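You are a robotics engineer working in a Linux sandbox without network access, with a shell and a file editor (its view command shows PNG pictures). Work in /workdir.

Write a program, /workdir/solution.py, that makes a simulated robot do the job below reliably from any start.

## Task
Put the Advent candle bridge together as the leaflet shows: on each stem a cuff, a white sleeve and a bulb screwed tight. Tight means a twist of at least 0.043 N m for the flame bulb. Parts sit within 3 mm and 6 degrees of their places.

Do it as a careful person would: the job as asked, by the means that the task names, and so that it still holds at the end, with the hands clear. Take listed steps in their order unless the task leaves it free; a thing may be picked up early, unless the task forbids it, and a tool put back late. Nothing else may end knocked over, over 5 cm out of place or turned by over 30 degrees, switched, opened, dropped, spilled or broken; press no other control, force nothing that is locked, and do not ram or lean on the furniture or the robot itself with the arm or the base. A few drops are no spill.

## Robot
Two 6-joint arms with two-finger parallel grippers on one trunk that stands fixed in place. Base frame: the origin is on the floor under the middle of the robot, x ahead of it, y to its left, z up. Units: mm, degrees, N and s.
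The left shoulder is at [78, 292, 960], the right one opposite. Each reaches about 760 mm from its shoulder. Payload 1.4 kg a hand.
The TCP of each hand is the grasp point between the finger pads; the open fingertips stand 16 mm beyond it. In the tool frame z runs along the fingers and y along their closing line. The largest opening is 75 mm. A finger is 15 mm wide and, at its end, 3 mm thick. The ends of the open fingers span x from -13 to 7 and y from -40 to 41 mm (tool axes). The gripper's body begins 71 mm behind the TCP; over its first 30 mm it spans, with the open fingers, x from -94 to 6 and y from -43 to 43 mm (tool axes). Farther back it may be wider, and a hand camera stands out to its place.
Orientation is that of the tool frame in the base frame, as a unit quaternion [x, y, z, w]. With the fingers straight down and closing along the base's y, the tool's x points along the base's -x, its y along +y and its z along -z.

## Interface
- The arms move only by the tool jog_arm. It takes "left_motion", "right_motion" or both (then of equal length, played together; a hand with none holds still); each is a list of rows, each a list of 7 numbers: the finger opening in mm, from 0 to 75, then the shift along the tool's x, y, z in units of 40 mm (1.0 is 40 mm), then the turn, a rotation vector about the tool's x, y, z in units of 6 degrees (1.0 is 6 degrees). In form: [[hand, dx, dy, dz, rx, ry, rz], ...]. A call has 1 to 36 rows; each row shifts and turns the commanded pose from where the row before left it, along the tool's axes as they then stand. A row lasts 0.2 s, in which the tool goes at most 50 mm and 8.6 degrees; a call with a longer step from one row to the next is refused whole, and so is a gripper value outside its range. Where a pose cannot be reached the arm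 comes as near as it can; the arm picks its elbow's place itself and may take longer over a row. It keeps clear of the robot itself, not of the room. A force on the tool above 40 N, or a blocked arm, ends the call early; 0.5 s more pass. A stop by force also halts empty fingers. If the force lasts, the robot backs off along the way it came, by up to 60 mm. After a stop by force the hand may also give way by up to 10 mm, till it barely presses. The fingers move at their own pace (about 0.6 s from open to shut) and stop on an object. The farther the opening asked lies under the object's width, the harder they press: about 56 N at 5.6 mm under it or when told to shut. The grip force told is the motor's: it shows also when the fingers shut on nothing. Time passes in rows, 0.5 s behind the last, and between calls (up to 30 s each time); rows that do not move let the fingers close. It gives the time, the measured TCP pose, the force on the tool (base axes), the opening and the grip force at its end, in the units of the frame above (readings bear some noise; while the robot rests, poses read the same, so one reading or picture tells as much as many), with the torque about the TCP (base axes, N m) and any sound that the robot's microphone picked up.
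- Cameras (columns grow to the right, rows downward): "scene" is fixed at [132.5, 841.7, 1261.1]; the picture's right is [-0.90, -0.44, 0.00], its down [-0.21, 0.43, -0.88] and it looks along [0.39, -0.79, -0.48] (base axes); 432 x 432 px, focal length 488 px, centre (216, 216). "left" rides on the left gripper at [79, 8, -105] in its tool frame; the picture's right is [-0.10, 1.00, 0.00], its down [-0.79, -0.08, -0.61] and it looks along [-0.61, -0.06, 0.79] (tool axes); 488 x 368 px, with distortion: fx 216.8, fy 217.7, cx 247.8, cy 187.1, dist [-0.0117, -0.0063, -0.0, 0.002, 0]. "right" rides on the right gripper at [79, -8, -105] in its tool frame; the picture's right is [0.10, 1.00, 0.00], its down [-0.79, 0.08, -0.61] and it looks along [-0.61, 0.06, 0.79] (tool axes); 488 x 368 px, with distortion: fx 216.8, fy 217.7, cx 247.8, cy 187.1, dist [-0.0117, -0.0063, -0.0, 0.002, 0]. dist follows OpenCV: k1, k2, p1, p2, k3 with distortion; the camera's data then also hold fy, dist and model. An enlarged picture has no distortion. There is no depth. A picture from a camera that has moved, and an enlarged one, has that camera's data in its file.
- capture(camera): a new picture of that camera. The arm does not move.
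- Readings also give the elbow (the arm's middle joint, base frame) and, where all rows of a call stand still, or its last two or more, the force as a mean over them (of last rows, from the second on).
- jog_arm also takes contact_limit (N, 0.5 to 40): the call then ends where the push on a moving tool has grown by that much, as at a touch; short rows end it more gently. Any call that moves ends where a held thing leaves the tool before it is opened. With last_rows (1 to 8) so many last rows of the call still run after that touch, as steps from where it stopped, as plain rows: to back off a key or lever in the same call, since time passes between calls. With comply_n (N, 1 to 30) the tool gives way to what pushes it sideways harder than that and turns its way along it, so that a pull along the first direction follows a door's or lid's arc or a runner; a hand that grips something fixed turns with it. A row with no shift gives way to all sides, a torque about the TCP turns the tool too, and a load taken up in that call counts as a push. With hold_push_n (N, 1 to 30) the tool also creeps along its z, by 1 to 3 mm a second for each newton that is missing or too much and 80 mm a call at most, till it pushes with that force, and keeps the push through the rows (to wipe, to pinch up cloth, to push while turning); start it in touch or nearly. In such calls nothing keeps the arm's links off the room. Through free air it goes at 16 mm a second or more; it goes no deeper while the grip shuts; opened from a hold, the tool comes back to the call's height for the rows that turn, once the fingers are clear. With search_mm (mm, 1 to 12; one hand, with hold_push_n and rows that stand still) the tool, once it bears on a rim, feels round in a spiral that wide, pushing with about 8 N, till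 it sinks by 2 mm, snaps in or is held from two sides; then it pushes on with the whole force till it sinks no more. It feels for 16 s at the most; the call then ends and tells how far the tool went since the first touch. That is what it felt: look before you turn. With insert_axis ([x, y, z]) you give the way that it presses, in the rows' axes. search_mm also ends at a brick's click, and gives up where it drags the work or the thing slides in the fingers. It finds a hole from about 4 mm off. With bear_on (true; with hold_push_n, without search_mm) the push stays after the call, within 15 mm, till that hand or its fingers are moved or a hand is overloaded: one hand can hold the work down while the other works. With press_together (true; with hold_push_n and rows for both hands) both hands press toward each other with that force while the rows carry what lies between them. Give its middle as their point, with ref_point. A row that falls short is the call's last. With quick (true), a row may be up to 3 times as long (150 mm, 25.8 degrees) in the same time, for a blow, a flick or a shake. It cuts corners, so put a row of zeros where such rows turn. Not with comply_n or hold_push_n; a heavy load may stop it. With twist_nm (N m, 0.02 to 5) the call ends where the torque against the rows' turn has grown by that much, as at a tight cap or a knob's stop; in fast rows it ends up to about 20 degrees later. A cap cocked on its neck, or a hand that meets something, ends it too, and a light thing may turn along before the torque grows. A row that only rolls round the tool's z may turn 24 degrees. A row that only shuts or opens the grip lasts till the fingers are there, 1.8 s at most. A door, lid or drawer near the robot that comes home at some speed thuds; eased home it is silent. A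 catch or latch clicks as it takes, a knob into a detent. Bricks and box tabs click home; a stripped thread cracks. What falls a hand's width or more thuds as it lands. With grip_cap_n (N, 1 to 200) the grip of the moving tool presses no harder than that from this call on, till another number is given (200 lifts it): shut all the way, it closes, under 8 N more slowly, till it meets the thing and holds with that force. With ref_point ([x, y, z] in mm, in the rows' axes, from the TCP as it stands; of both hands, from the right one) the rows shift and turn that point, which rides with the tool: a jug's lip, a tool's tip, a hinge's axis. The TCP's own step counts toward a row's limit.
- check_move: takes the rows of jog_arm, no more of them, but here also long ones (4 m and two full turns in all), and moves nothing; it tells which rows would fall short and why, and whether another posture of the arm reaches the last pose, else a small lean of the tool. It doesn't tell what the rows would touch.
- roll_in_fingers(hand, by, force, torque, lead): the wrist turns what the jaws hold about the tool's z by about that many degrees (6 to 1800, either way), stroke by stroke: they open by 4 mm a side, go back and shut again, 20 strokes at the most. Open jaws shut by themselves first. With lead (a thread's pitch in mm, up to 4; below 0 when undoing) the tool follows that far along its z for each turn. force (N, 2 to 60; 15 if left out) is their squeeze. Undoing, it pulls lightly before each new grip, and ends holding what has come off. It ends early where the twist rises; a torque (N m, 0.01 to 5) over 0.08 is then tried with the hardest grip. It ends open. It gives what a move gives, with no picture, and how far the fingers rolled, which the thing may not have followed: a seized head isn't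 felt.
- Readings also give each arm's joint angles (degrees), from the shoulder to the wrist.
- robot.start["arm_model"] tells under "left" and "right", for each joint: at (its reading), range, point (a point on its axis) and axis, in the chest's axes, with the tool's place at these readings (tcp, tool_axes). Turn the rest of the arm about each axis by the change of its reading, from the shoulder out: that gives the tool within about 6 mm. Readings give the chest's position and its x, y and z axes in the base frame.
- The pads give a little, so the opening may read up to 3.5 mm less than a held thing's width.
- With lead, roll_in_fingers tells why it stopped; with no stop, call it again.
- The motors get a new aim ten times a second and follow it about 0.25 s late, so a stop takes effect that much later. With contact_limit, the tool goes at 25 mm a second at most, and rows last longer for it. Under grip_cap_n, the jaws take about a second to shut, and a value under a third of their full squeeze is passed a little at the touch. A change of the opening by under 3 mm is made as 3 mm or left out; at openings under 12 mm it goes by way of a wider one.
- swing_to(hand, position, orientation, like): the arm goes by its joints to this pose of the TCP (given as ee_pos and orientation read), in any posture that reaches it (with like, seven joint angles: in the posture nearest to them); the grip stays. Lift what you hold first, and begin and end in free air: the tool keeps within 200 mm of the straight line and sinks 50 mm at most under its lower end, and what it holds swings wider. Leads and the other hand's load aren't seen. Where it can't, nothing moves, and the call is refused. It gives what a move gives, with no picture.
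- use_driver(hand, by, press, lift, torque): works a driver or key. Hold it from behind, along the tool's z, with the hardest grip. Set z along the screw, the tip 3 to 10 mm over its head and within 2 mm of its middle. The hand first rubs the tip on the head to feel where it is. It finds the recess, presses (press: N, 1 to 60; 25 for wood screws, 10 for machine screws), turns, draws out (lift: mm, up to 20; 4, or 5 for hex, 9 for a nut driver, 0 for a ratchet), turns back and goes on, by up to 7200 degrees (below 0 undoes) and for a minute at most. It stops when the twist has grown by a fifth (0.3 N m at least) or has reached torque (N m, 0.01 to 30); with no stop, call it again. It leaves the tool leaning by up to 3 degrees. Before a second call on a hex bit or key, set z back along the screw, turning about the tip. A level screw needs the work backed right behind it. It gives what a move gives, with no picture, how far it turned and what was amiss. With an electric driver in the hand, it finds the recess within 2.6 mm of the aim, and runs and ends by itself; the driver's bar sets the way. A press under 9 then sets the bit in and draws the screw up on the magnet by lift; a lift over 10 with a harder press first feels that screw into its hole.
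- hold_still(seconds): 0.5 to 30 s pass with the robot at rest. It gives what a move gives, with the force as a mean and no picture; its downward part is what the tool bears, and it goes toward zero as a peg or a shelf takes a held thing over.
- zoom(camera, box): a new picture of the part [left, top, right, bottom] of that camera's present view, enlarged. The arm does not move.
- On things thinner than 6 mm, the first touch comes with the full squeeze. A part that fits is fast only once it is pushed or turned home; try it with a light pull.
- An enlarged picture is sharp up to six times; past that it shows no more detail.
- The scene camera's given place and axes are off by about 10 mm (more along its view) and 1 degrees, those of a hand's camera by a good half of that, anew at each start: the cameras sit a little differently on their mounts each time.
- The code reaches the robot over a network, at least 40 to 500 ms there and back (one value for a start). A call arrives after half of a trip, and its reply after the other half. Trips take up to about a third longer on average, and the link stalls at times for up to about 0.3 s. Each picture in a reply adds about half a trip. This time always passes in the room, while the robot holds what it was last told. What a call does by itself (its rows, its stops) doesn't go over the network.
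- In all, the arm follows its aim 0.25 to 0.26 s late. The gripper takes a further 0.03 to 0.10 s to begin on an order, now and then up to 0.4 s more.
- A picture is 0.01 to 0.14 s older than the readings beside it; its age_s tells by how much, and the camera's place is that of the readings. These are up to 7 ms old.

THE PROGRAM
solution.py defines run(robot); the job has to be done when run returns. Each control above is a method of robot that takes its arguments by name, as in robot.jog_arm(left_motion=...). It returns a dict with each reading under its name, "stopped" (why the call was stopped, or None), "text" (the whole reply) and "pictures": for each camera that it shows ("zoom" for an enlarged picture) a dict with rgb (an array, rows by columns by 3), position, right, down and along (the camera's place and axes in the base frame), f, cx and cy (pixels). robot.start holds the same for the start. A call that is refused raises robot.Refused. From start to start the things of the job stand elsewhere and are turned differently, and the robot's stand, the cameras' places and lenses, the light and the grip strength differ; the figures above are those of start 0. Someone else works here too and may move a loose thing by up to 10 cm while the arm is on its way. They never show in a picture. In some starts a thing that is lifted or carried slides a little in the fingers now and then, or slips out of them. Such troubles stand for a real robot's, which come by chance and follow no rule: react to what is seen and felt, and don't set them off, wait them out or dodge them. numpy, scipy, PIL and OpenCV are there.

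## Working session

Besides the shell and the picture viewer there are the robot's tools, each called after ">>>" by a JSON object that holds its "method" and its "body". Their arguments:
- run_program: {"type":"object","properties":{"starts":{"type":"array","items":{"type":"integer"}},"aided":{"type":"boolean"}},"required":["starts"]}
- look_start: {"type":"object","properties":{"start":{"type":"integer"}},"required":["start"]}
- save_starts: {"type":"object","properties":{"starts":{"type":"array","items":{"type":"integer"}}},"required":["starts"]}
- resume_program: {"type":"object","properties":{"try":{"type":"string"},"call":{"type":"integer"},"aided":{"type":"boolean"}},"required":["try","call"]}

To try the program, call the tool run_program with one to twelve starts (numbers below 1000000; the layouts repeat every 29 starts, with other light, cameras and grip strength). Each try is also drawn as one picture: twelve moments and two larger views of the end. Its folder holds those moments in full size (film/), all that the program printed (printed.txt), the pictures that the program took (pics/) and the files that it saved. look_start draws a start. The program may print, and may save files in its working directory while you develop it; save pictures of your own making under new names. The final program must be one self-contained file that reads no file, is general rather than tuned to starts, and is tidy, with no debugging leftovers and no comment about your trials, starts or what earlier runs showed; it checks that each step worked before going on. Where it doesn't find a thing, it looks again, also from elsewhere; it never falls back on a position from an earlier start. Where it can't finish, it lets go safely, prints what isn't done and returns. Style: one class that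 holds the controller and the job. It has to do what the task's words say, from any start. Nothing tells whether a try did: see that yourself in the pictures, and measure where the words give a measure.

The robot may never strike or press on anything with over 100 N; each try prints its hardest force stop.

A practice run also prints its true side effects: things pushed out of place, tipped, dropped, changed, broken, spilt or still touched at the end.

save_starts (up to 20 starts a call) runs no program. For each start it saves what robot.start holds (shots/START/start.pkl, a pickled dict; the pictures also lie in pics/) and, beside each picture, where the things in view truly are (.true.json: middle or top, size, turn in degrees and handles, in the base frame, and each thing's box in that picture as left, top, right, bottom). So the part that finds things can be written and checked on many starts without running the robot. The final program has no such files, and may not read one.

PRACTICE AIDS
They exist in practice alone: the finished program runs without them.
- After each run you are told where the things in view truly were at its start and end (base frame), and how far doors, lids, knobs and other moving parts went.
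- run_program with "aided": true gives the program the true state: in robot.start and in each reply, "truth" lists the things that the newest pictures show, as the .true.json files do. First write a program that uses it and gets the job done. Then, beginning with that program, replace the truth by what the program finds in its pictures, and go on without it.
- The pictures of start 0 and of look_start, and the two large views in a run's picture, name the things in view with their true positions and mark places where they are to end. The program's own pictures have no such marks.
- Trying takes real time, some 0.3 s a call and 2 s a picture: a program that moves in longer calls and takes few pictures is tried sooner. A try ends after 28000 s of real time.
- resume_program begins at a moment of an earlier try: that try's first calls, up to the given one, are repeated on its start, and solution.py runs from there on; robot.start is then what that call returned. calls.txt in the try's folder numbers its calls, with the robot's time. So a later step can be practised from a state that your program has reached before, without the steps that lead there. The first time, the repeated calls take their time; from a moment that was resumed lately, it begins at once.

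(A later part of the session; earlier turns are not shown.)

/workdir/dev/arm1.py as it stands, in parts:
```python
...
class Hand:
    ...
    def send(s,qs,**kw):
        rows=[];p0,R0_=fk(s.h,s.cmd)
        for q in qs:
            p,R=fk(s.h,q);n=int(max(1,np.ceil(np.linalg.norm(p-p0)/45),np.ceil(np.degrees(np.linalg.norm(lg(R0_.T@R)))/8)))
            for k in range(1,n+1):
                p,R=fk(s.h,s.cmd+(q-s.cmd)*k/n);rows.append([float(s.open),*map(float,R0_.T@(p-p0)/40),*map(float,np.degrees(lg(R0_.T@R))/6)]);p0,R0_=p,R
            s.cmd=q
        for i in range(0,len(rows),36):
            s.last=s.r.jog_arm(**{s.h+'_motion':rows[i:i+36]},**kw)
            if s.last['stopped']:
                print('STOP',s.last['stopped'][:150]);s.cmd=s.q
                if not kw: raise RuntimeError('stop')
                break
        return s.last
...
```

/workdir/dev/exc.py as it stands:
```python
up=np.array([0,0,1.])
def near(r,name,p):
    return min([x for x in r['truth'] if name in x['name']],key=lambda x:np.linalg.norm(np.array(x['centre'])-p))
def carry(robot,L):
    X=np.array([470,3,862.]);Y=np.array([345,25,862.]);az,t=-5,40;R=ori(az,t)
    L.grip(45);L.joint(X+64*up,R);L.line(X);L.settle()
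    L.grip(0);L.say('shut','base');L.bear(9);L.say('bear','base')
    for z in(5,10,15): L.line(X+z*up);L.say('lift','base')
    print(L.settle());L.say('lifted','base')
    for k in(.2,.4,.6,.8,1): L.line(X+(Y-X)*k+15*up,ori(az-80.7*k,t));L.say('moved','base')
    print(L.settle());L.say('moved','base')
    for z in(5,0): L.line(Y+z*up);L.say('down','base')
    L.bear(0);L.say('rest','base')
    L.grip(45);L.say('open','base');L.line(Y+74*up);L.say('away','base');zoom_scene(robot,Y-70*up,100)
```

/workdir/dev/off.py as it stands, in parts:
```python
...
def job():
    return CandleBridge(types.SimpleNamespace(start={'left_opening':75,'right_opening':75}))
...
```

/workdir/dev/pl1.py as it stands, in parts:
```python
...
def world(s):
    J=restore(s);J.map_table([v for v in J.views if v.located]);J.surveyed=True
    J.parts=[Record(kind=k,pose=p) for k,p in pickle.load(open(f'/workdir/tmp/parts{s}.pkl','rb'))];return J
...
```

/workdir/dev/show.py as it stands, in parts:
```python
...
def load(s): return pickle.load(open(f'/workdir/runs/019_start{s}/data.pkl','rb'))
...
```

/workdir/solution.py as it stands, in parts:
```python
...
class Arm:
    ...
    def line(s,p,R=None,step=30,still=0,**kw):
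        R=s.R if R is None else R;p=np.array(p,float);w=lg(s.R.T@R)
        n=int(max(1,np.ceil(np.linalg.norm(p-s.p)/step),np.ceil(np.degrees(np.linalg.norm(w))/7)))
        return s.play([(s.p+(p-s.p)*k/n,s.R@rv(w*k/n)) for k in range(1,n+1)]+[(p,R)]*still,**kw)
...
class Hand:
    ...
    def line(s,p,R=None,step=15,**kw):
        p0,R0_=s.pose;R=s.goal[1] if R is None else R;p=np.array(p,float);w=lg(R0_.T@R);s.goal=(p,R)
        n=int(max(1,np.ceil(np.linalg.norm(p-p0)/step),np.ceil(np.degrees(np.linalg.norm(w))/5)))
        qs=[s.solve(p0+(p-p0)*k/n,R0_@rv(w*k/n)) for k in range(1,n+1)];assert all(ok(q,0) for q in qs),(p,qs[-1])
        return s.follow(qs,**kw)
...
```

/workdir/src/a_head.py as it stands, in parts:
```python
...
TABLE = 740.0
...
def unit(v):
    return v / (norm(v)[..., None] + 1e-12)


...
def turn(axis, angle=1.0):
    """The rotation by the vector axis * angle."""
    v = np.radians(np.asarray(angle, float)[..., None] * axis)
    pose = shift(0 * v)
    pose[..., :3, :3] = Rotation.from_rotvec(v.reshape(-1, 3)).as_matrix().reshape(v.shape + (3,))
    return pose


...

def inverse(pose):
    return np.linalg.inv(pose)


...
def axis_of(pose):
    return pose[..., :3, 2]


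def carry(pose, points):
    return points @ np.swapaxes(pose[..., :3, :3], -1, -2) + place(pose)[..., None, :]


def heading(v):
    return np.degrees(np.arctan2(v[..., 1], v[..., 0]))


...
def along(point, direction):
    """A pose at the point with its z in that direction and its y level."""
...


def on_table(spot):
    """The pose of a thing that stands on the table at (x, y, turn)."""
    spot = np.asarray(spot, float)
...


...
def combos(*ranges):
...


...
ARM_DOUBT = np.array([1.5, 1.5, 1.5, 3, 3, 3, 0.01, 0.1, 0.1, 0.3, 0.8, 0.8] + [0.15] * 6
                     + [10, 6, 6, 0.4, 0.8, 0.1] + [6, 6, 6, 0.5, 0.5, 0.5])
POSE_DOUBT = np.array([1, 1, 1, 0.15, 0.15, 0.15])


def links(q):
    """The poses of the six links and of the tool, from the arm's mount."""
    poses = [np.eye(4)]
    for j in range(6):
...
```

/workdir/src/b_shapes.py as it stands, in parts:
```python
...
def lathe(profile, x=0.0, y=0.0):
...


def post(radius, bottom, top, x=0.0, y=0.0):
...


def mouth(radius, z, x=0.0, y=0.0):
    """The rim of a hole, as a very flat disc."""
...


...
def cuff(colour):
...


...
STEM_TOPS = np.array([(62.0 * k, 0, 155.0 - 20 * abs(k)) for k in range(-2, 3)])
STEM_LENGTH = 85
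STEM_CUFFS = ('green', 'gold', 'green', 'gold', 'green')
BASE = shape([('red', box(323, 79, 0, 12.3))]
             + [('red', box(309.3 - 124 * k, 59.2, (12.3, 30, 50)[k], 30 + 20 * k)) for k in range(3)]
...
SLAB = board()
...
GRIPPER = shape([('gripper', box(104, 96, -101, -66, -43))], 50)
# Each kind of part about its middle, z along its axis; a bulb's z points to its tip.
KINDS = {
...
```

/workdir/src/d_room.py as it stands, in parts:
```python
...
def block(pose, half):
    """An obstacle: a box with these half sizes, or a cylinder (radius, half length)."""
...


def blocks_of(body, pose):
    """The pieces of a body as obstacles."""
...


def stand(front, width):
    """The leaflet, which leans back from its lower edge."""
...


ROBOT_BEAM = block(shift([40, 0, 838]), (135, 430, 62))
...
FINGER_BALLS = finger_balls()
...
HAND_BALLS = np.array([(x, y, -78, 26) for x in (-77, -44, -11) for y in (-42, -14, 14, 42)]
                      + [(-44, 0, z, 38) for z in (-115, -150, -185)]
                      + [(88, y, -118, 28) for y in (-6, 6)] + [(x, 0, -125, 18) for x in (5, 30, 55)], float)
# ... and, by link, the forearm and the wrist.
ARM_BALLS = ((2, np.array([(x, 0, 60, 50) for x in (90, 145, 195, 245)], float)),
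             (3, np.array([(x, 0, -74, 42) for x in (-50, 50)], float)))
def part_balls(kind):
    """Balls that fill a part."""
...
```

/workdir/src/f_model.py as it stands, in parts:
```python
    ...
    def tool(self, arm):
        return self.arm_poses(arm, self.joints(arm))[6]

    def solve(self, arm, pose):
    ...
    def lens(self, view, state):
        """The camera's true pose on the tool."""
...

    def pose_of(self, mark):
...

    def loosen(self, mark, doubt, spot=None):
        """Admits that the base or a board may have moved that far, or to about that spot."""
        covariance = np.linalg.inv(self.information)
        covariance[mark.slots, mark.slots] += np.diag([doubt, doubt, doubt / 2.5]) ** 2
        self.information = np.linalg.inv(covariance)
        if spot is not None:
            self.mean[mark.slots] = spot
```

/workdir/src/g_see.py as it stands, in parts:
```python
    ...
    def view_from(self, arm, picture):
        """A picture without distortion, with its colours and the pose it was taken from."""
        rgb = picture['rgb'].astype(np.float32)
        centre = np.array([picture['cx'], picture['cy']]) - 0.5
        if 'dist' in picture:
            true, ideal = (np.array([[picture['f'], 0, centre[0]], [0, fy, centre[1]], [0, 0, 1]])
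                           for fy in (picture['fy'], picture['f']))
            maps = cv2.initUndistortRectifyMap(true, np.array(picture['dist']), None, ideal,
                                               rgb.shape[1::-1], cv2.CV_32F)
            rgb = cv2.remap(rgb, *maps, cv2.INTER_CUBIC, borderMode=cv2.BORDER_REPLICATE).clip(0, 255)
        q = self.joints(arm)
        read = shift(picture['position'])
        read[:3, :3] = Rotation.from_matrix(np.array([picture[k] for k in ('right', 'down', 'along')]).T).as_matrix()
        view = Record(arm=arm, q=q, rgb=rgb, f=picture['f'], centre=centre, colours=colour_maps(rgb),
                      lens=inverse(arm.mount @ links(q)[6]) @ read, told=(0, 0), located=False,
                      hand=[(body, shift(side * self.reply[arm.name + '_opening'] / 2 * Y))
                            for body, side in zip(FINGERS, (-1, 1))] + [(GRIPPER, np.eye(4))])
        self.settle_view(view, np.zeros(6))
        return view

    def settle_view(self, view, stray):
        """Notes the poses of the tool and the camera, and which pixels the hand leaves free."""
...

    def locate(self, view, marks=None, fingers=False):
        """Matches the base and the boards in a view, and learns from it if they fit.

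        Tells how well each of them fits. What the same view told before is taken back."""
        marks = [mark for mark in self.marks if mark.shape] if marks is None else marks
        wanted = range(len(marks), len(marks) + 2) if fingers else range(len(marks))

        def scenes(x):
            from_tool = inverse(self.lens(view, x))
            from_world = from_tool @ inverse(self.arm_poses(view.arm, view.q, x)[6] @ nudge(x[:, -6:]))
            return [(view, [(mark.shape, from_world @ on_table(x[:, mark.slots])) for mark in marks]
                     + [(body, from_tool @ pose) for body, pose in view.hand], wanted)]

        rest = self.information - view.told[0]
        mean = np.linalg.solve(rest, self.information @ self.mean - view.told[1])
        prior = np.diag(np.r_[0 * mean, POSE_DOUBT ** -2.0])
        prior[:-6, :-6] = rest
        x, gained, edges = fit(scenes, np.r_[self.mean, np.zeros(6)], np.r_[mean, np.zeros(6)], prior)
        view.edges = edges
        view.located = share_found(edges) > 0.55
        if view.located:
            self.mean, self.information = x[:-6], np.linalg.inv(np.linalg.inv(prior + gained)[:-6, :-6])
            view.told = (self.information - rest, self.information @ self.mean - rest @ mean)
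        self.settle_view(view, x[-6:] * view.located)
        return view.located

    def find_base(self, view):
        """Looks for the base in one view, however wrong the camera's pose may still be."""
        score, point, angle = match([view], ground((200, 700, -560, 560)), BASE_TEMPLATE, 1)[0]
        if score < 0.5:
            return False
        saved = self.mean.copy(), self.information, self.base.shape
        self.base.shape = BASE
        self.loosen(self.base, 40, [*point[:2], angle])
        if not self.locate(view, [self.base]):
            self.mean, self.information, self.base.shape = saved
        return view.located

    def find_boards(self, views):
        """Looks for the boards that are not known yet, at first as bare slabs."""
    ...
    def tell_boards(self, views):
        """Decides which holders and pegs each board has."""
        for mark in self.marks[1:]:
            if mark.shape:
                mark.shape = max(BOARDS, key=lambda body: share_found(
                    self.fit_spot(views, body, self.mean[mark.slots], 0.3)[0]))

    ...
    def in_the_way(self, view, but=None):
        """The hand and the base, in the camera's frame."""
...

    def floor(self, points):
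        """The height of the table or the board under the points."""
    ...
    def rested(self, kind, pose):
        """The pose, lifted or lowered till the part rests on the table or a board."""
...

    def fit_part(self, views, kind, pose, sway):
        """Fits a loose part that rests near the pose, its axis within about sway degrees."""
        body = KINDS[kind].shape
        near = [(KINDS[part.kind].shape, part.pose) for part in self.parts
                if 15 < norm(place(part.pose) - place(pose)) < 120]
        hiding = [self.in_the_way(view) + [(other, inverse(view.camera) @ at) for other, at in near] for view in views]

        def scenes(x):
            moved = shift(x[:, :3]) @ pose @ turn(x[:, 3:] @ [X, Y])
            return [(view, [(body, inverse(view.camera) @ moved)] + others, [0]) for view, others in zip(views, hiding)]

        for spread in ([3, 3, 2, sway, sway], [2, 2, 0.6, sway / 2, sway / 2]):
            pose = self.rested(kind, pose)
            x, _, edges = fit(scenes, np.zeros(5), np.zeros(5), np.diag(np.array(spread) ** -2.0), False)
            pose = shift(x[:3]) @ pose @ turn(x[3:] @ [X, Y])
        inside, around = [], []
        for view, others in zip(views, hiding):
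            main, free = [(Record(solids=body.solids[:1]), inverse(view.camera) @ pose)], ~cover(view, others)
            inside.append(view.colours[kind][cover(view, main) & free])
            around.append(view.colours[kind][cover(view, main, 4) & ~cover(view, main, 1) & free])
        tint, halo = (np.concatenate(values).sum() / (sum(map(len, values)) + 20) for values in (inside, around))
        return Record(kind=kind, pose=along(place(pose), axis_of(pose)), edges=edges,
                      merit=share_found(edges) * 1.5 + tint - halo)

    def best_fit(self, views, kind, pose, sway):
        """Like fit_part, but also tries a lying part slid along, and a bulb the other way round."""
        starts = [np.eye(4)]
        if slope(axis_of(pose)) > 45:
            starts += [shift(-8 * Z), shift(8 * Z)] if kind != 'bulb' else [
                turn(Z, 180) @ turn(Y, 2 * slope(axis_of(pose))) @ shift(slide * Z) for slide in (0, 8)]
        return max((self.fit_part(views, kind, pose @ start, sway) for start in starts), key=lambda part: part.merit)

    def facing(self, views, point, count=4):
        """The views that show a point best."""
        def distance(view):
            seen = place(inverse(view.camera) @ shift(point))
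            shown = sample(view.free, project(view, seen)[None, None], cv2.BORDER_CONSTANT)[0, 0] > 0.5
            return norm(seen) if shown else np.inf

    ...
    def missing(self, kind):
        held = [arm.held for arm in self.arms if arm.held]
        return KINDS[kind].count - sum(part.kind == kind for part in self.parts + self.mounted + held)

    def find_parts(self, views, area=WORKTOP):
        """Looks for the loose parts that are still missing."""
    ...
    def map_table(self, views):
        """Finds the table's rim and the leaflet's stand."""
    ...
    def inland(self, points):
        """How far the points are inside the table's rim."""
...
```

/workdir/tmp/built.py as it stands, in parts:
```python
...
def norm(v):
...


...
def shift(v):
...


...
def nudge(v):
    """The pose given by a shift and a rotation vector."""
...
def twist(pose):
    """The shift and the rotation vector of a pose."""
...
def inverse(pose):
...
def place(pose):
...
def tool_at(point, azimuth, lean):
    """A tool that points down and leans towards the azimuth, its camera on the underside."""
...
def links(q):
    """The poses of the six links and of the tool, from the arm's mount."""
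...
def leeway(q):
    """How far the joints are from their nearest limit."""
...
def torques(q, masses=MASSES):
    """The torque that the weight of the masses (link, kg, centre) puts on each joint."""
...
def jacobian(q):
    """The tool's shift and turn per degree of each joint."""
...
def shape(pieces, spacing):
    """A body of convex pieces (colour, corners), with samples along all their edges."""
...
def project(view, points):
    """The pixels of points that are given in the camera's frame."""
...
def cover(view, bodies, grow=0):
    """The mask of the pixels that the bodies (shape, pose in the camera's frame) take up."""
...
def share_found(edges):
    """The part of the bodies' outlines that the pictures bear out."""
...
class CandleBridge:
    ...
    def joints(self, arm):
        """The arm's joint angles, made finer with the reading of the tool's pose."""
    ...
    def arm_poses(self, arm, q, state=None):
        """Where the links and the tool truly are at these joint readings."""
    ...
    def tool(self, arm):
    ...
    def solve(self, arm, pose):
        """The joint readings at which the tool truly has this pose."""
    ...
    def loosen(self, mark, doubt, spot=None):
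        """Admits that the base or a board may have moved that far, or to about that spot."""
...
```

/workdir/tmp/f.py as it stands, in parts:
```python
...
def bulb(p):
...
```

```bash
cd /workdir; export OMP_NUM_THREADS=1; cat > dev/pl2.py <<'E'
from pl1 import *
J=job();arm=J.arms[0]
az=np.arange(-180,180,5.)
def rng(ok):
    if not ok.any(): return '-'
    a=az[ok];cuts=np.flatnonzero(np.diff(a)>5);s=np.r_[a[0],a[cuts+1]];e=np.r_[a[cuts],a[-1]];return ','.join('%d:%d'%x for x in zip(s,e) if x[1]>=0)
for z,leans in((880,(-70,-60,-50,-30,-15,0,10,20,30,40,55,70,80,95,110)),(750,(-25,-15,0,15,30,42))):
  print('z',z,leans)
  for r in range(260,741,40):
    o=[]
    for L in leans:
        ok=np.all([leeway(J.solve(arm,tool_at(np.array([60+r,300,z+d]),az,L)))>4 for d in (0,50)],0);o.append(rng(ok))
    print(r,' | '.join(o))
E
python dev/pl2.py
```

```text
z 880 (-70, -60, -50, -30, -15, 0, 10, 20, 30, 40, 55, 70, 80, 95, 110)
260 100:135 | 90:140 | 80:140 | 55:135 | -130:130 | -120:120 | -115:115 | -105:105 | -100:100 | -90:90 | -75:75 | 35:65 | 45:55 | - | -
300 100:130 | 90:135 | 85:135 | 65:130 | -125:125 | -120:120 | -115:115 | -105:105 | -100:100 | -95:95 | -80:80 | 25:70 | 35:60 | - | -
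340 100:125 | 95:130 | 85:130 | 70:130 | 40:125 | -120:120 | -115:115 | -110:110 | -100:100 | -95:95 | -85:85 | -70:70 | 20:65 | - | -
380 100:125 | 95:125 | 90:125 | 80:125 | 60:125 | -120:120 | -115:115 | -110:110 | -100:100 | -95:95 | -85:85 | -75:75 | -70:70 | - | -
420 105:120 | 100:125 | 95:125 | 85:125 | 80:120 | -115:115 | -115:115 | -105:105 | -95:95 | -90:90 | -80:80 | -75:75 | -70:70 | - | -
460 105:120 | 100:120 | 100:120 | 95:125 | 90:120 | 85:115 | -95:95 | -85:85 | -85:85 | -85:85 | -80:80 | -75:75 | -70:70 | - | -
500 105:115 | 105:120 | 105:120 | 105:120 | 105:120 | - | - | -60:60 | -70:70 | -75:75 | -75:75 | -75:75 | -70:70 | - | -
540 110:115 | 110:120 | 110:120 | 115:120 | - | - | - | - | -50:50 | -60:60 | -70:70 | -70:70 | -70:70 | 40:50 | -
580 115:115 | 115:115 | 115:120 | - | - | - | - | - | - | -40:40 | -60:60 | -65:65 | -70:70 | -60:60 | -
620 - | - | - | - | - | - | - | - | - | - | -45:45 | -60:60 | -65:65 | -65:65 | -
660 - | - | - | - | - | - | - | - | - | - | -25:25 | -45:45 | -55:55 | -60:60 | 45:50
700 - | - | - | - | - | - | - | - | - | - | - | -30:30 | -40:40 | -45:45 | -35:35
740 - | - | - | - | - | - | - | - | - | - | - | - | -20:20 | -30:30 | -20:20
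z 750 (-25, -15, 0, 15, 30, 42)
260 -135:135 | -130:130 | -120:120 | -110:110 | -100:100 | -90:90
300 -130:130 | -125:125 | -120:120 | -110:110 | -100:100 | -90:90
340 -125:125 | -125:125 | -120:120 | -110:110 | -100:100 | -95:95
380 35:125 | -125:125 | -120:120 | -110:110 | -100:100 | -95:95
420 55:125 | 25:120 | -115:115 | -110:110 | -105:105 | -95:95
460 75:120 | 60:120 | -115:115 | -110:110 | -105:105 | -95:95
500 90:120 | 80:120 | 60:115 | -110:110 | -100:100 | -90:90
540 105:120 | 105:120 | 115:115 | -40:40 | -75:75 | -75:75
580 120:120 | - | - | - | -45:45 | -60:60
620 - | - | - | - | - | -40:40
660 - | - | - | - | - | -
700 - | - | - | - | - | -
740 - | - | - | - | - | -
```

```bash
cd /workdir
cat > src/i_move.py <<'E'

    # -------------------------------------------------------------- moving

    def anchor(self, arm):
        """Makes the arm's aim known, by sending it to where it stands."""
        arm.aim = self.joints(arm)
        pose = arm.mount @ links(arm.aim)[6]
        self.reply = self.robot.swing_to(hand=arm.name, position=place(pose).tolist(),
                                         orientation=Rotation.from_matrix(pose[:3, :3]).as_quat().tolist())

    def send(self, arm, aims, **options):
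        """Plays joint aims as rows of the tool."""
        if not np.isfinite(aims).all():
            raise Trouble('a pose is out of reach')
        rows = []
        for aim in aims:
            step = twist(inverse(links(arm.aim)[6]) @ links(aim)[6])
            count = int(max(norm(step[:3]) / 42, norm(step[3:]) / 7.6)) + 1
            poses = links(np.linspace(arm.aim, aim, count + 1))[6]
            rows += (twist(inverse(poses[:-1]) @ poses[1:]) / np.repeat([40, 6], 3)).tolist()
            arm.aim = aim
        for k in range(0, len(rows), 36):
            motion = [[float(arm.opening), *row] for row in rows[k:k + 36]]
            self.reply = self.robot.jog_arm(**{arm.name + '_motion': motion}, **options)
            if self.reply['stopped']:
                arm.aim = self.joints(arm)
                raise Trouble(self.reply['stopped'])

    def droop(self, arm, q):
        """How far the load pulls each joint from its aim."""
        return torques(q, [(6, arm.load, (0, 0, 0))]) / STIFFNESS

    def follow(self, arm, path, rest=1):
        """Leads the joints along a path, each aim being ahead by what friction holds back."""
        before = self.joints(arm)
        lead, aims = arm.aim - before + self.droop(arm, before), []
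        for q in path:
            lead = np.where(abs(q - before) > 0.04, np.sign(q - before) * DEAD_BAND - SAG, lead)
            aims.append(q + lead - self.droop(arm, q))
            before = q
        self.send(arm, aims + aims[-1:] * rest)

    def slide(self, arm, pose, step=15):
        """Moves the tool to a pose in a straight line."""
        start = self.tool(arm)
        way = twist(inverse(start) @ pose)
        shares = np.linspace(0, 1, int(max(norm(way[:3]) / step, norm(way[3:]) / 5)) + 2)[1:]
        self.follow(arm, self.solve(arm, start @ nudge(shares[:, None] * way) @ inverse(arm.stray)))

    def settle(self, arm, pose, tolerance=0.7):
        """Slides to a pose, and nudges the joints that stick till the tool is there."""
        self.slide(arm, pose)
        for _ in range(4):
            if norm(place(pose) - place(self.tool(arm))) < tolerance:
                break
            q = self.joints(arm)
            miss, lead = self.solve(arm, pose @ inverse(arm.stray)) - q, arm.aim - q
            usual = np.sign(miss) * DEAD_BAND - SAG - self.droop(arm, q)
            lead = np.where(miss * (lead - usual) > 0, lead, usual)
            self.send(arm, [np.where(abs(miss) > 0.08, q + miss + lead, arm.aim)])

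    def travel(self, arm, pose, opening=None):
        """Takes the tool to a pose on a clear way, the other arm being parked."""
        for other in self.arms:
            if other is not arm and not other.parked:
                self.park(other)
        path = self.route(arm, self.joints(arm), self.solve(arm, pose))
        arm.stray, arm.parked = np.eye(4), False
        arm.opening = arm.opening if opening is None else opening
        self.follow(arm, path)

    def park(self, arm):
        arm.stray = np.eye(4)
        goal = self.solve(arm, tool_at([230, 520 * arm.side, 1000], 50 * arm.side, 10))
        self.follow(arm, self.route(arm, self.joints(arm), goal))
        arm.parked = True

    def grip(self, arm, opening, force=200):
        arm.opening = opening
        self.send(arm, [arm.aim], grip_cap_n=force)

    def grips(self, arm, radius):
        """Whether the fingers have stopped on something of that radius."""
        return -5 < self.reply[arm.name + '_opening'] - 2 * radius < 2.5

    def bear(self, arm, load):
        """Takes up a load (kg) or hands it back, the tool staying where it is."""
        q = self.joints(arm)
        unloaded = arm.aim + self.droop(arm, q)
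        arm.load = load
        self.send(arm, np.linspace(arm.aim, unloaded - self.droop(arm, q), 5)[1:])

    def wiggle(self, arm, radius):
        """Circles the tool's aim, ever more narrowly and pressing a little, so that a part drops in."""
        k = np.arange(1, 25)
        r = radius * (1 - k / 24)
        shifts = np.column_stack([r * np.cos(k * np.pi / 4), r * np.sin(k * np.pi / 4), -np.minimum(k / 4, 1)])
        self.send(arm, arm.aim + shifts @ np.linalg.inv(jacobian(arm.aim))[:, :3].T)
E
cat > src/j_look.py <<'E'

    # -------------------------------------------------------------- looking

    def snap(self, arm, box=None):
        """A view through the hand's camera, or enlarged from a box of it."""
        if box is None:
            self.reply = self.robot.capture(camera=arm.name)
        else:
            self.reply = self.robot.zoom(camera=arm.name, box=[int(edge) for edge in box])
        return self.view_from(arm, self.reply['pictures']['zoom' if box else arm.name])

    def close_up(self, view, point):
        """An enlarged view of a point, from where a wide one was just taken."""
        half = np.array([96, 72])
        middle = project(view, place(inverse(view.camera) @ shift(point)))
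        middle = np.clip(middle, half, view.rgb.shape[1::-1] - half)
        close = self.snap(view.arm, [*middle - half, *middle + half])
        self.settle_view(close, twist(view.arm.stray))
        return close

    def look(self, arm):
        """Takes a view, and corrects the hand's pose by the base and the boards in it."""
        view = self.snap(arm)
        self.loosen(self.base, 0.4)
        self.locate(view)
        for mark in view.misfits:
            self.loosen(mark, 8)
        if view.misfits:
            self.locate(view)
        for mark in view.misfits:
            if mark is not self.base:
                mark.shape = None
                self.find_boards([view])
                self.tell_boards([view])
            elif not self.find_base(view):
                self.base.lost = True
                raise Trouble('the base is not where it was')
        arm.stray = inverse(self.arm_poses(arm, view.q)[6]) @ view.tool
        self.views = self.views[-5:] + [view]
        return view

    def survey(self):
        """Looks over the table with both hands, learns the arms' errors and finds the things."""
        views = []
        for arm in self.arms:
            for k, (x, y, z, azimuth, lean) in enumerate(SURVEY):
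                self.travel(arm, tool_at([x, y * arm.side, z], azimuth * arm.side, lean), 0 if k else 75)
                if k == 0:
                    self.locate(self.snap(arm, [130, 100, 360, 273]), [], fingers=True)
                    self.grip(arm, 0)
                views.append(self.snap(arm))
        views.sort(key=lambda view: -view.colours['red'].sum())
        if not any(self.find_base(view) for view in views[:6]):
            raise Trouble('the base is not to be seen')
        for view in views:
            if view.colours['red'].sum() > 3000:
                self.locate(view)
        for _ in range(2):
            self.find_boards([view for view in views if view.located])
            self.tell_boards([view for view in views if view.located], views[0].told[0] is None)
            for view in views:
                self.locate(view)
        views = [view for view in views if view.located]
        self.map_table(views)
        self.find_parts(views)
        self.surveyed = True
E
python - <<'E'
import pickle
d=pickle.load(open('/workdir/runs/019_start0/data.pkl','rb'));print(d[3]['pic'].keys())
E
grep -n "capture\|zoom" dev/ex[2-4].py dev/exc.py | head; ls runs/019_start0 runs/019_start0/pics | head -30; cat runs/019_start0/printed.txt | head
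```

```text
dict_keys(['position', 'right', 'down', 'along', 'f', 'cx', 'cy', 'fy', 'dist', 'model', 'age_s', 'rgb'])
dev/ex2.py:6:        r=robot.capture(camera=a.h)
dev/ex3.py:17:        keep(zoom_scene(robot,P+R@[0,0,-80],110),name,L)
dev/ex3.py:18:        keep(zoom_scene(robot,P+R@[-20,0,-30],50),name,L)
dev/ex3.py:23:        keep(robot.capture(camera='left'),'base',L)
dev/ex3.py:24:        keep(zoom_at(robot,L,[420,10,830],120),'base',L)
dev/ex3.py:25:        keep(zoom_at(robot,L,[410,12,875],42),'base',L)
dev/ex3.py:30:    r=robot.capture(camera='left');print(thing(r,'base'))
dev/ex4.py:9:            keep(robot.zoom(camera=a.h,box=[160,110,330,238]),'fingers',a)
dev/ex4.py:34:        keep(robot.capture(camera='left'),'self',L)
dev/ex4.py:35:        keep(zoom_at(robot,Rr,p+R@[-10,0,-80],130),'far',Rr)
runs/019_start0:
calls.txt
data.pkl
film
film.png
pics
printed.txt
solution.py

runs/019_start0/pics:
000_left.json
000_left.png
000_right.json
000_right.png
000_scene.json
000_scene.png
007_zoom.json
007_zoom.png
009_zoom.json
009_zoom.png
011_zoom.json
011_zoom.png
012_left.json
012_left.png
016_left.json
016_left.png
019_left.json
019_left.png
023_left.json
023_left.png
4965 5031
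```

```bash
cd /workdir; cat dev/ex2.py | head -14; python - <<'E'
import pickle,glob
for f in sorted(glob.glob('/workdir/runs/00[4-9]*/*.pkl')):
    d=pickle.load(open(f,'rb'));x=d[0] if isinstance(d,list) else d
    print(f,list(x.keys())[:8] if isinstance(x,dict) else type(x))
    if isinstance(x,dict) and 'read' in x: print('   ',list(x['read'].keys()))
E
sed -n 1,12p dev/ex3.py
```

```text
import pickle
def run(robot):
    L=Arm(robot,'left');Rr=Arm(robot,'right');data=[]
    rng=np.random.default_rng(1)
    def snap(a,tag):
        r=robot.capture(camera=a.h)
        data.append(dict(h=a.h,tag=tag,read={k:v for k,v in a.last.items() if k not in('pictures','text','truth')},pic=r['pictures'][a.h],truth=r.get('truth'),cmd=(a.p,a.R)))
    for a in (L,Rr):
        a.grip(0)
        snap(a,'closed')
        n=0
        home=(a.p.copy(),a.R.copy())
        while n<30:
            s=SIDE[a.h]
/workdir/runs/005_start0/cams.pkl <class 'tuple'>
/workdir/runs/005_start0/data.pkl ['h', 'tag', 'read', 'pic', 'truth', 'cmd']
    ['stopped', 't', 'left_ee_pos', 'left_orientation', 'left_force', 'left_mean force', 'left_ft_torque', 'left_opening', 'left_finger_force', 'left_joint angles', 'left_elbow', 'right_ee_pos', 'right_orientation', 'right_force', 'right_mean force', 'right_ft_torque', 'right_opening', 'right_finger_force', 'right_joint angles', 'right_elbow', "left joints allow a turn about the tool's z of", 'chest position', 'chest axes']
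/workdir/runs/005_start29/cams.pkl <class 'tuple'>
/workdir/runs/005_start29/data.pkl ['h', 'tag', 'read', 'pic', 'truth', 'cmd']
    ['stopped', 't', 'left_ee_pos', 'left_orientation', 'left_force', 'left_mean force', 'left_ft_torque', 'left_opening', 'left_finger_force', 'left_joint angles', 'left_elbow', 'right_ee_pos', 'right_orientation', 'right_force', 'right_mean force', 'right_ft_torque', 'right_opening', 'right_finger_force', 'right_joint angles', 'right_elbow', "left joints allow a turn about the tool's z of", 'chest position', 'chest axes']
/workdir/runs/006_start0/data.pkl ['tag', 'pic', 'read']
    ['stopped', 't', 'left_ee_pos', 'left_orientation', 'left_force', 'left_mean force', 'left_ft_torque', 'left_opening', 'left_finger_force', 'left_joint angles', 'left_elbow', 'right_ee_pos', 'right_orientation', 'right_force', 'right_mean force', 'right_ft_torque', 'right_opening', 'right_finger_force', 'right_joint angles', 'right_elbow', "left joints allow a turn about the tool's z of", 'chest position', 'chest axes']
/workdir/runs/007_start0/data.pkl ['tag', 'h', 'pic', 'read', 'truth']
    ['stopped', 't', 'left_ee_pos', 'left_orientation', 'left_force', 'left_mean force', 'left_ft_torque', 'left_opening', 'left_finger_force', 'left_joint angles', 'left_elbow', 'right_ee_pos', 'right_orientation', 'right_force', 'right_mean force', 'right_ft_torque', 'right_opening', 'right_finger_force', 'right_joint angles', 'right_elbow', "left joints allow a turn about the tool's z of", 'chest position', 'chest axes']
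/workdir/runs/009_start0/data.pkl ['tag', 'cmd', 'read']
    ['stopped', 't', 'left_ee_pos', 'left_orientation', 'left_force', 'left_mean force', 'left_ft_torque', 'left_opening', 'left_finger_force', 'left_joint angles', 'left_elbow', 'right_ee_pos', 'right_orientation', 'right_force', 'right_mean force', 'right_ft_torque', 'right_opening', 'right_finger_force', 'right_joint angles', 'right_elbow', "left joints allow a turn about the tool's z of", "right joints allow a turn about the tool's z of", 'chest position', 'chest axes']
/workdir/runs/009_start5/data.pkl ['tag', 'cmd', 'read']
    ['stopped', 't', 'left_ee_pos', 'left_orientation', 'left_force', 'left_mean force', 'left_ft_torque', 'left_opening', 'left_finger_force', 'left_joint angles', 'left_elbow', 'right_ee_pos', 'right_orientation', 'right_force', 'right_mean force', 'right_ft_torque', 'right_opening', 'right_finger_force', 'right_joint angles', 'right_elbow', "left joints allow a turn about the tool's z of", "right joints allow a turn about the tool's z of", 'chest position', 'chest axes']
import pickle
def run(robot):
    L=Arm(robot,'left');Rr=Arm(robot,'right');data=[]
    cam=np.array(robot.start['pictures']['scene']['position'])
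    def keep(r,tag,a):
        data.append(dict(tag=tag,pic=list(r['pictures'].values())[0],read={k:v for k,v in a.last.items() if k not in('pictures','text','truth')}))
    P=np.array([430,230,900.])
    for name,o in (('side',75),('side',20),('front',75),('front',20),('back',20)):
        d=P+[0,0,50]-cam;d/=np.linalg.norm(d)
        z=np.array([0,0,-1.]);z-=d*(z@d);z/=np.linalg.norm(z)
        if name=='side': y=-d;x=np.cross(y,z)
        elif name=='front': x=-d;y=np.cross(z,x)
```

```bash
cd /workdir; python - <<'E'
import re
def sub(f,a,b,n=1):
    s=open(f).read();assert a in s,(f,a);open(f,'w').write(s.replace(a,b) if n==0 else s.replace(a,b,n))
s=open('src/i_move.py').read().replace('Trouble','RuntimeError');open('src/i_move.py','w').write(s)
sub('src/a_head.py',"POSE_DOUBT = np.array([1, 1, 1, 0.15, 0.15, 0.15])\n","""POSE_DOUBT = np.array([1, 1, 1, 0.15, 0.15, 0.15])
# How each joint trails its aim: by friction, by the arm's weight, and under a load (N m per degree).
DEAD_BAND = np.array([0.28, 0.5, 0.5, 0.5, 0.45, 0.42])
SAG = np.array([0, 0.16, 0.04, -0.04, 0, 0])
STIFFNESS = np.radians([80, 80, 80, 10, 10, 10])
""")
sub('src/a_head.py',"def inverse(pose):","def lifted(pose, height):\n    return shift(np.multiply.outer(height, Z)) @ pose\n\n\ndef inverse(pose):")
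sub('src/b_shapes.py',"STEM_LENGTH = 85\n","STEM_LENGTH = 85\nBASE_MASS = 0.87\n")
s=open('src/b_shapes.py').read();i=s.index('# Each kind of part')
open('src/b_shapes.py','w').write(s[:i]+'''# Each kind of part about its middle, z along its axis; a bulb's z points to its tip. From the top
# of its stem, seat is where its middle belongs and depth how far the hand leads its lower end.
KINDS = {
    'green': Record(name='green cuff', shape=cuff('green'), half=7, radius=20, stems=(0, 4, 2), seat=-78, depth=40),
    'gold': Record(name='gold cuff', shape=cuff('gold'), half=7, radius=20, stems=(1, 3), seat=-78, depth=40),
    'white': Record(name='sleeve', half=35, radius=11, stems=(0, 4, 1, 3, 2), seat=-36, depth=40, shape=shape([
        ('white', post(11, -35, 35)), mouth(8.9, 35), mouth(8.9, -35)], 2)),
    'bulb': Record(name='bulb', half=26.5, radius=8.5, stems=(0, 4, 1, 3, 2), seat=17, depth=4, shape=shape([
        ('bulb', lathe([(8.22, -16.5), (8.5, -1.3), (4.95, 16.8), (1.14, 26.5)])),
        ('steel', lathe([(2.5, -25.3), (4.6, -23.2), (4.6, -16.5)]))], 2)),
}
THREAD = 6      # how far a bulb sinks as it is screwed in
PITCH = 2

''')
sub('src/g_see.py',"KINDS[kind].count","len(KINDS[kind].stems)",0)
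sub('src/d_room.py',"[(88, y, -118, 28) for y in (-6, 6)]","[(88, y, -118, 23) for y in (-9, 9)]")
sub('src/g_see.py',"""        self.settle_view(view, np.zeros(6))
        return view
""","""        if arm.held:
            view.hand.append((KINDS[arm.held.kind].shape, arm.held.grip))
        self.settle_view(view, twist(arm.stray))
        return view
""")
s=open('src/g_see.py').read();i=s.index('    def locate(');j=s.index('    def find_base(')
s=s[:i]+'''    def locate(self, view, marks=None, fingers=False):
        """Matches the base and the boards in a view, and learns from it if they fit.

        Tells whether they do, and notes those that don't. What the view told before is taken back."""
        marks = [mark for mark in self.marks if mark.shape] if marks is None else marks
        bodies = [(mark, mark.shape, np.eye(4)) for mark in marks] + [
            (self.base, KINDS[part.kind].shape, lifted(shift(STEM_TOPS[part.stem]), part.height))
            for part in self.mounted if marks]
        wanted = range(2) if fingers else range(len(bodies))

        def scenes(x):
            from_tool = inverse(self.lens(view, x))
            from_world = from_tool @ inverse(self.arm_poses(view.arm, view.q, x)[6] @ nudge(x[:, -6:]))
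            return [(view, [(body, from_world @ on_table(x[:, mark.slots]) @ pose) for mark, body, pose in bodies]
                     + [(body, from_tool @ pose) for body, pose in view.hand], wanted)]

        rest = self.information - view.told[0]
        mean = np.linalg.solve(rest, self.information @ self.mean - view.told[1])
        prior = np.diag(np.r_[0 * mean, POSE_DOUBT ** -2.0])
        prior[:-6, :-6] = rest
        x, gained, view.edges = fit(scenes, np.r_[self.mean, np.zeros(6)], np.r_[mean, np.zeros(6)], prior)
        groups = [(mark, [edge for edge, body in zip(view.edges, bodies) if body[0] is mark]) for mark in marks]
        view.misfits = [mark for mark, edges in groups
                        if sum(edge.amount for edge in edges) > 60 and share_found(edges) < 0.45]
        view.located = share_found(view.edges) > 0.55 and not view.misfits
        if view.located:
            self.mean, self.information = x[:-6], np.linalg.inv(np.linalg.inv(prior + gained)[:-6, :-6])
            view.told = (self.information - rest, self.information @ self.mean - rest @ mean)
        for part in self.mounted:
            part.pose = self.on_stem(part.stem, part.height)
        self.settle_view(view, x[-6:] * view.located)
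        return view.located

'''+s[j:]
s=s.replace('''        """Decides which holders and pegs each board has."""
        for mark in self.marks[1:]:
            if mark.shape:''','''        """Decides which holders and pegs each bare slab has."""
        for mark in self.marks[1:]:
            if mark.shape is SLAB:''')
open('src/g_see.py','w').write(s)
sub('src/f_model.py',"""        return self.arm_poses(arm, self.joints(arm))[6]
""","""        return self.arm_poses(arm, self.joints(arm))[6] @ arm.stray
""")
sub('src/f_model.py',"    def loosen(","""    def on_stem(self, stem, height):
        return self.pose_of(self.base) @ lifted(shift(STEM_TOPS[stem]), height)

    def loosen(""")
E
cat > src/e_class.py <<'E'

# ------------------------------------------------------------------ the job

LIFT = 65       # above a loose part, to look at it and to leave with it
HOVER = 10      # between a held part and its stem while the camera compares them
RETREAT = 50    # above a stem, to come to it and to leave it
SQUEEZE = 20
SCREW_SPOT = np.array([-1.5, 0, 6])     # of the pads, where they hold a bulb to turn it
# Where the left tool looks over the table from (x, y, z, azimuth, lean); the right one mirrors it.
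SURVEY = ((330, 130, 960, -15, 8), (400, 240, 960, -80, -15), (380, 40, 955, -105, 5), (370, 130, 960, 50, 10),
          (500, 290, 950, -10, 22), (430, 350, 955, 95, -10), (430, 480, 955, -85, -20), (330, 450, 960, 15, 0))


class CandleBridge:
    """Controls both arms and does the job. A step that goes wrong raises RuntimeError."""

    def __init__(self, robot):
        self.robot = robot
        self.reply = robot.start
        self.arms = [Record(name=name, side=side, slots=slice(30 * k, 30 * k + 30),
                            mount=shift([60, 300 * side, 960]), stray=np.eye(4), parked=False,
                            held=None, load=0.0, opening=75)
                     for k, (name, side) in enumerate((('left', 1), ('right', -1)))]
        self.marks = [Record(shape=None, slots=slice(60 + 3 * k, 63 + 3 * k)) for k in range(3)]
        self.base = self.marks[0]
        self.mean = np.zeros(69)
        self.information = np.diag(np.r_[ARM_DOUBT, ARM_DOUBT, np.ones(9)] ** -2.0)
        self.surveyed = False
        self.base_lost = False
        self.parts = []
        self.mounted = []
        self.rim = np.array([[-1.0, 0, 200]])
        self.leaflet = stand(on_table([600, 0, 0]), 1400)
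E
cat > src/h_plan.py <<'E'

    # -------------------------------------------------------------- planning

    def obstacles(self, but=None):
        """All that an arm must not touch."""
        found = [ROBOT_BEAM, self.leaflet]
        if not self.surveyed:
            return [ROBOT_BEAM, block(shift([550, 0, TABLE]), (320, 800, 170))]
        for mark in self.marks:
            if mark.shape and mark is not but:
                found += blocks_of(mark.shape, self.pose_of(mark))
        return found + [block(part.pose, (KINDS[part.kind].radius, KINDS[part.kind].half))
                        for part in self.parts + self.mounted if part is not but]

    def clearance(self, arm, q, opening, obstacles, held=None):
        """How near the arm, and what it holds, comes to the table and the obstacles."""
        poses = self.arm_poses(arm, q)
        groups = [(poses[link], balls) for link, balls in ARM_BALLS] + [(poses[6], HAND_BALLS)]
        groups += [(poses[6] @ shift(np.multiply.outer(side * np.asarray(opening) / 2, Y)), FINGER_BALLS * [1, side, 1, 1])
                   for side in (-1, 1)]
        if held:
            groups.append((poses[6] @ held.grip, part_balls(held.kind)))
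        centres = np.concatenate([carry(pose, balls[:, :3]) for pose, balls in groups], -2)
        radii = np.concatenate([balls[:, 3] for _, balls in groups])
        return (np.minimum(distance(obstacles, centres), centres[..., 2] - TABLE) - radii).min(-1)

    def route(self, arm, start, goal):
        """A clear path of the joints: straight if it may be, else raised at the shoulder."""
        obstacles, opening = self.obstacles(), self.reply[arm.name + '_opening']
        ends = self.clearance(arm, np.array([start, goal]), opening, obstacles, arm.held) - 1
        home = self.solve(arm, tool_at([330, 260 * arm.side, 1030], 0, 20))
        best = (-np.inf, None)
        for via, (first, last) in product(([], [home]), sorted(product((0, 8, 16, 28), repeat=2), key=sum)):
            corners = [start, start - first * np.eye(6)[1], *via, goal - last * np.eye(6)[1], goal]
            path = np.vstack([np.linspace(a, b, int(np.ceil(norm((b - a) / [2, 2, 2, 5, 5, 7]))) + 1)[1:]
                              for a, b in zip(corners, corners[1:])] + [goal])
            points = place(links(np.vstack([start, path]))[6])
            wanted = np.minimum(np.minimum(ends[0] + norm(points[1:] - points[0]) / 5,
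                                           ends[1] + norm(points[1:] - points[-1]) / 5), 18)
            slack = (self.clearance(arm, path, opening, obstacles, arm.held) - wanted).min()
            best = max(best, (slack, path), key=lambda way: way[0])
            if slack >= 0:
                break
        return best[1]

    def rate(self, arm, poses, lifts, opening=None, obstacles=None):
        """What it costs to have the tool in each of the poses, lifted by each of the lifts;
        infinite where the arm can't, or would touch one of the obstacles."""
        q = self.solve(arm, lifted(poses, np.array(lifts, float)[:, None]))
        room = leeway(q).min(0)
        cost = np.where(room > 3, 12 / np.maximum(room, 1), np.inf)
        for layer, lift in zip(q, lifts):
            fine = np.isfinite(cost)
            if obstacles and fine.any():
                gap = self.clearance(arm, layer[fine], np.broadcast_to(opening, cost.shape)[fine], obstacles)
                cost[fine] += np.where(gap > min(0.8 + lift / 12, 5), 3 / np.maximum(gap, 1) ** 1.5, np.inf)
        return cost

    def choose(self, parts, stem, arms, now=None):
        """The best grasp of one of the parts, with regard to mounting it afterwards. With the
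        tool's pose now, grasps near it are preferred."""
        best = Record(cost=np.inf)
        for part, arm in product(parts, arms):
            poses, grips, openings, cost = grasps(part.kind, part.pose)
            if now is not None:
                cost = cost + norm(twist(inverse(now) @ poses)[:, 3:]) / 20
            cost = cost + self.rate(arm, poses, (0, 8, 20, 40, LIFT), openings, self.obstacles(part))
            onward = {}
            for k in np.argsort(cost):
                if cost[k] >= best.cost:
                    break
                key = (*np.round(axis_of(grips[k])[::2] * 12), *np.round(place(grips[k]) / 5))
                if key not in onward:
                    onward[key] = min(self.mounting(arm, part.kind, grips[k], stem).cost, 9)
                if cost[k] + onward[key] < best.cost:
                    best = Record(cost=cost[k] + onward[key], arm=arm, part=part, pose=poses[k], opening=openings[k],
                                  grip=grips[k])
        return best

    def over_stem(self, kind, grip, stem, azimuth):
        """The tool poses at which a held part just touches the top of a stem."""
        pose = inverse(grip)
        pose = turn(Z, azimuth + 90 - heading(pose[:3, 1])) @ pose
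        return shift(place(self.on_stem(stem, KINDS[kind].half))) @ pose

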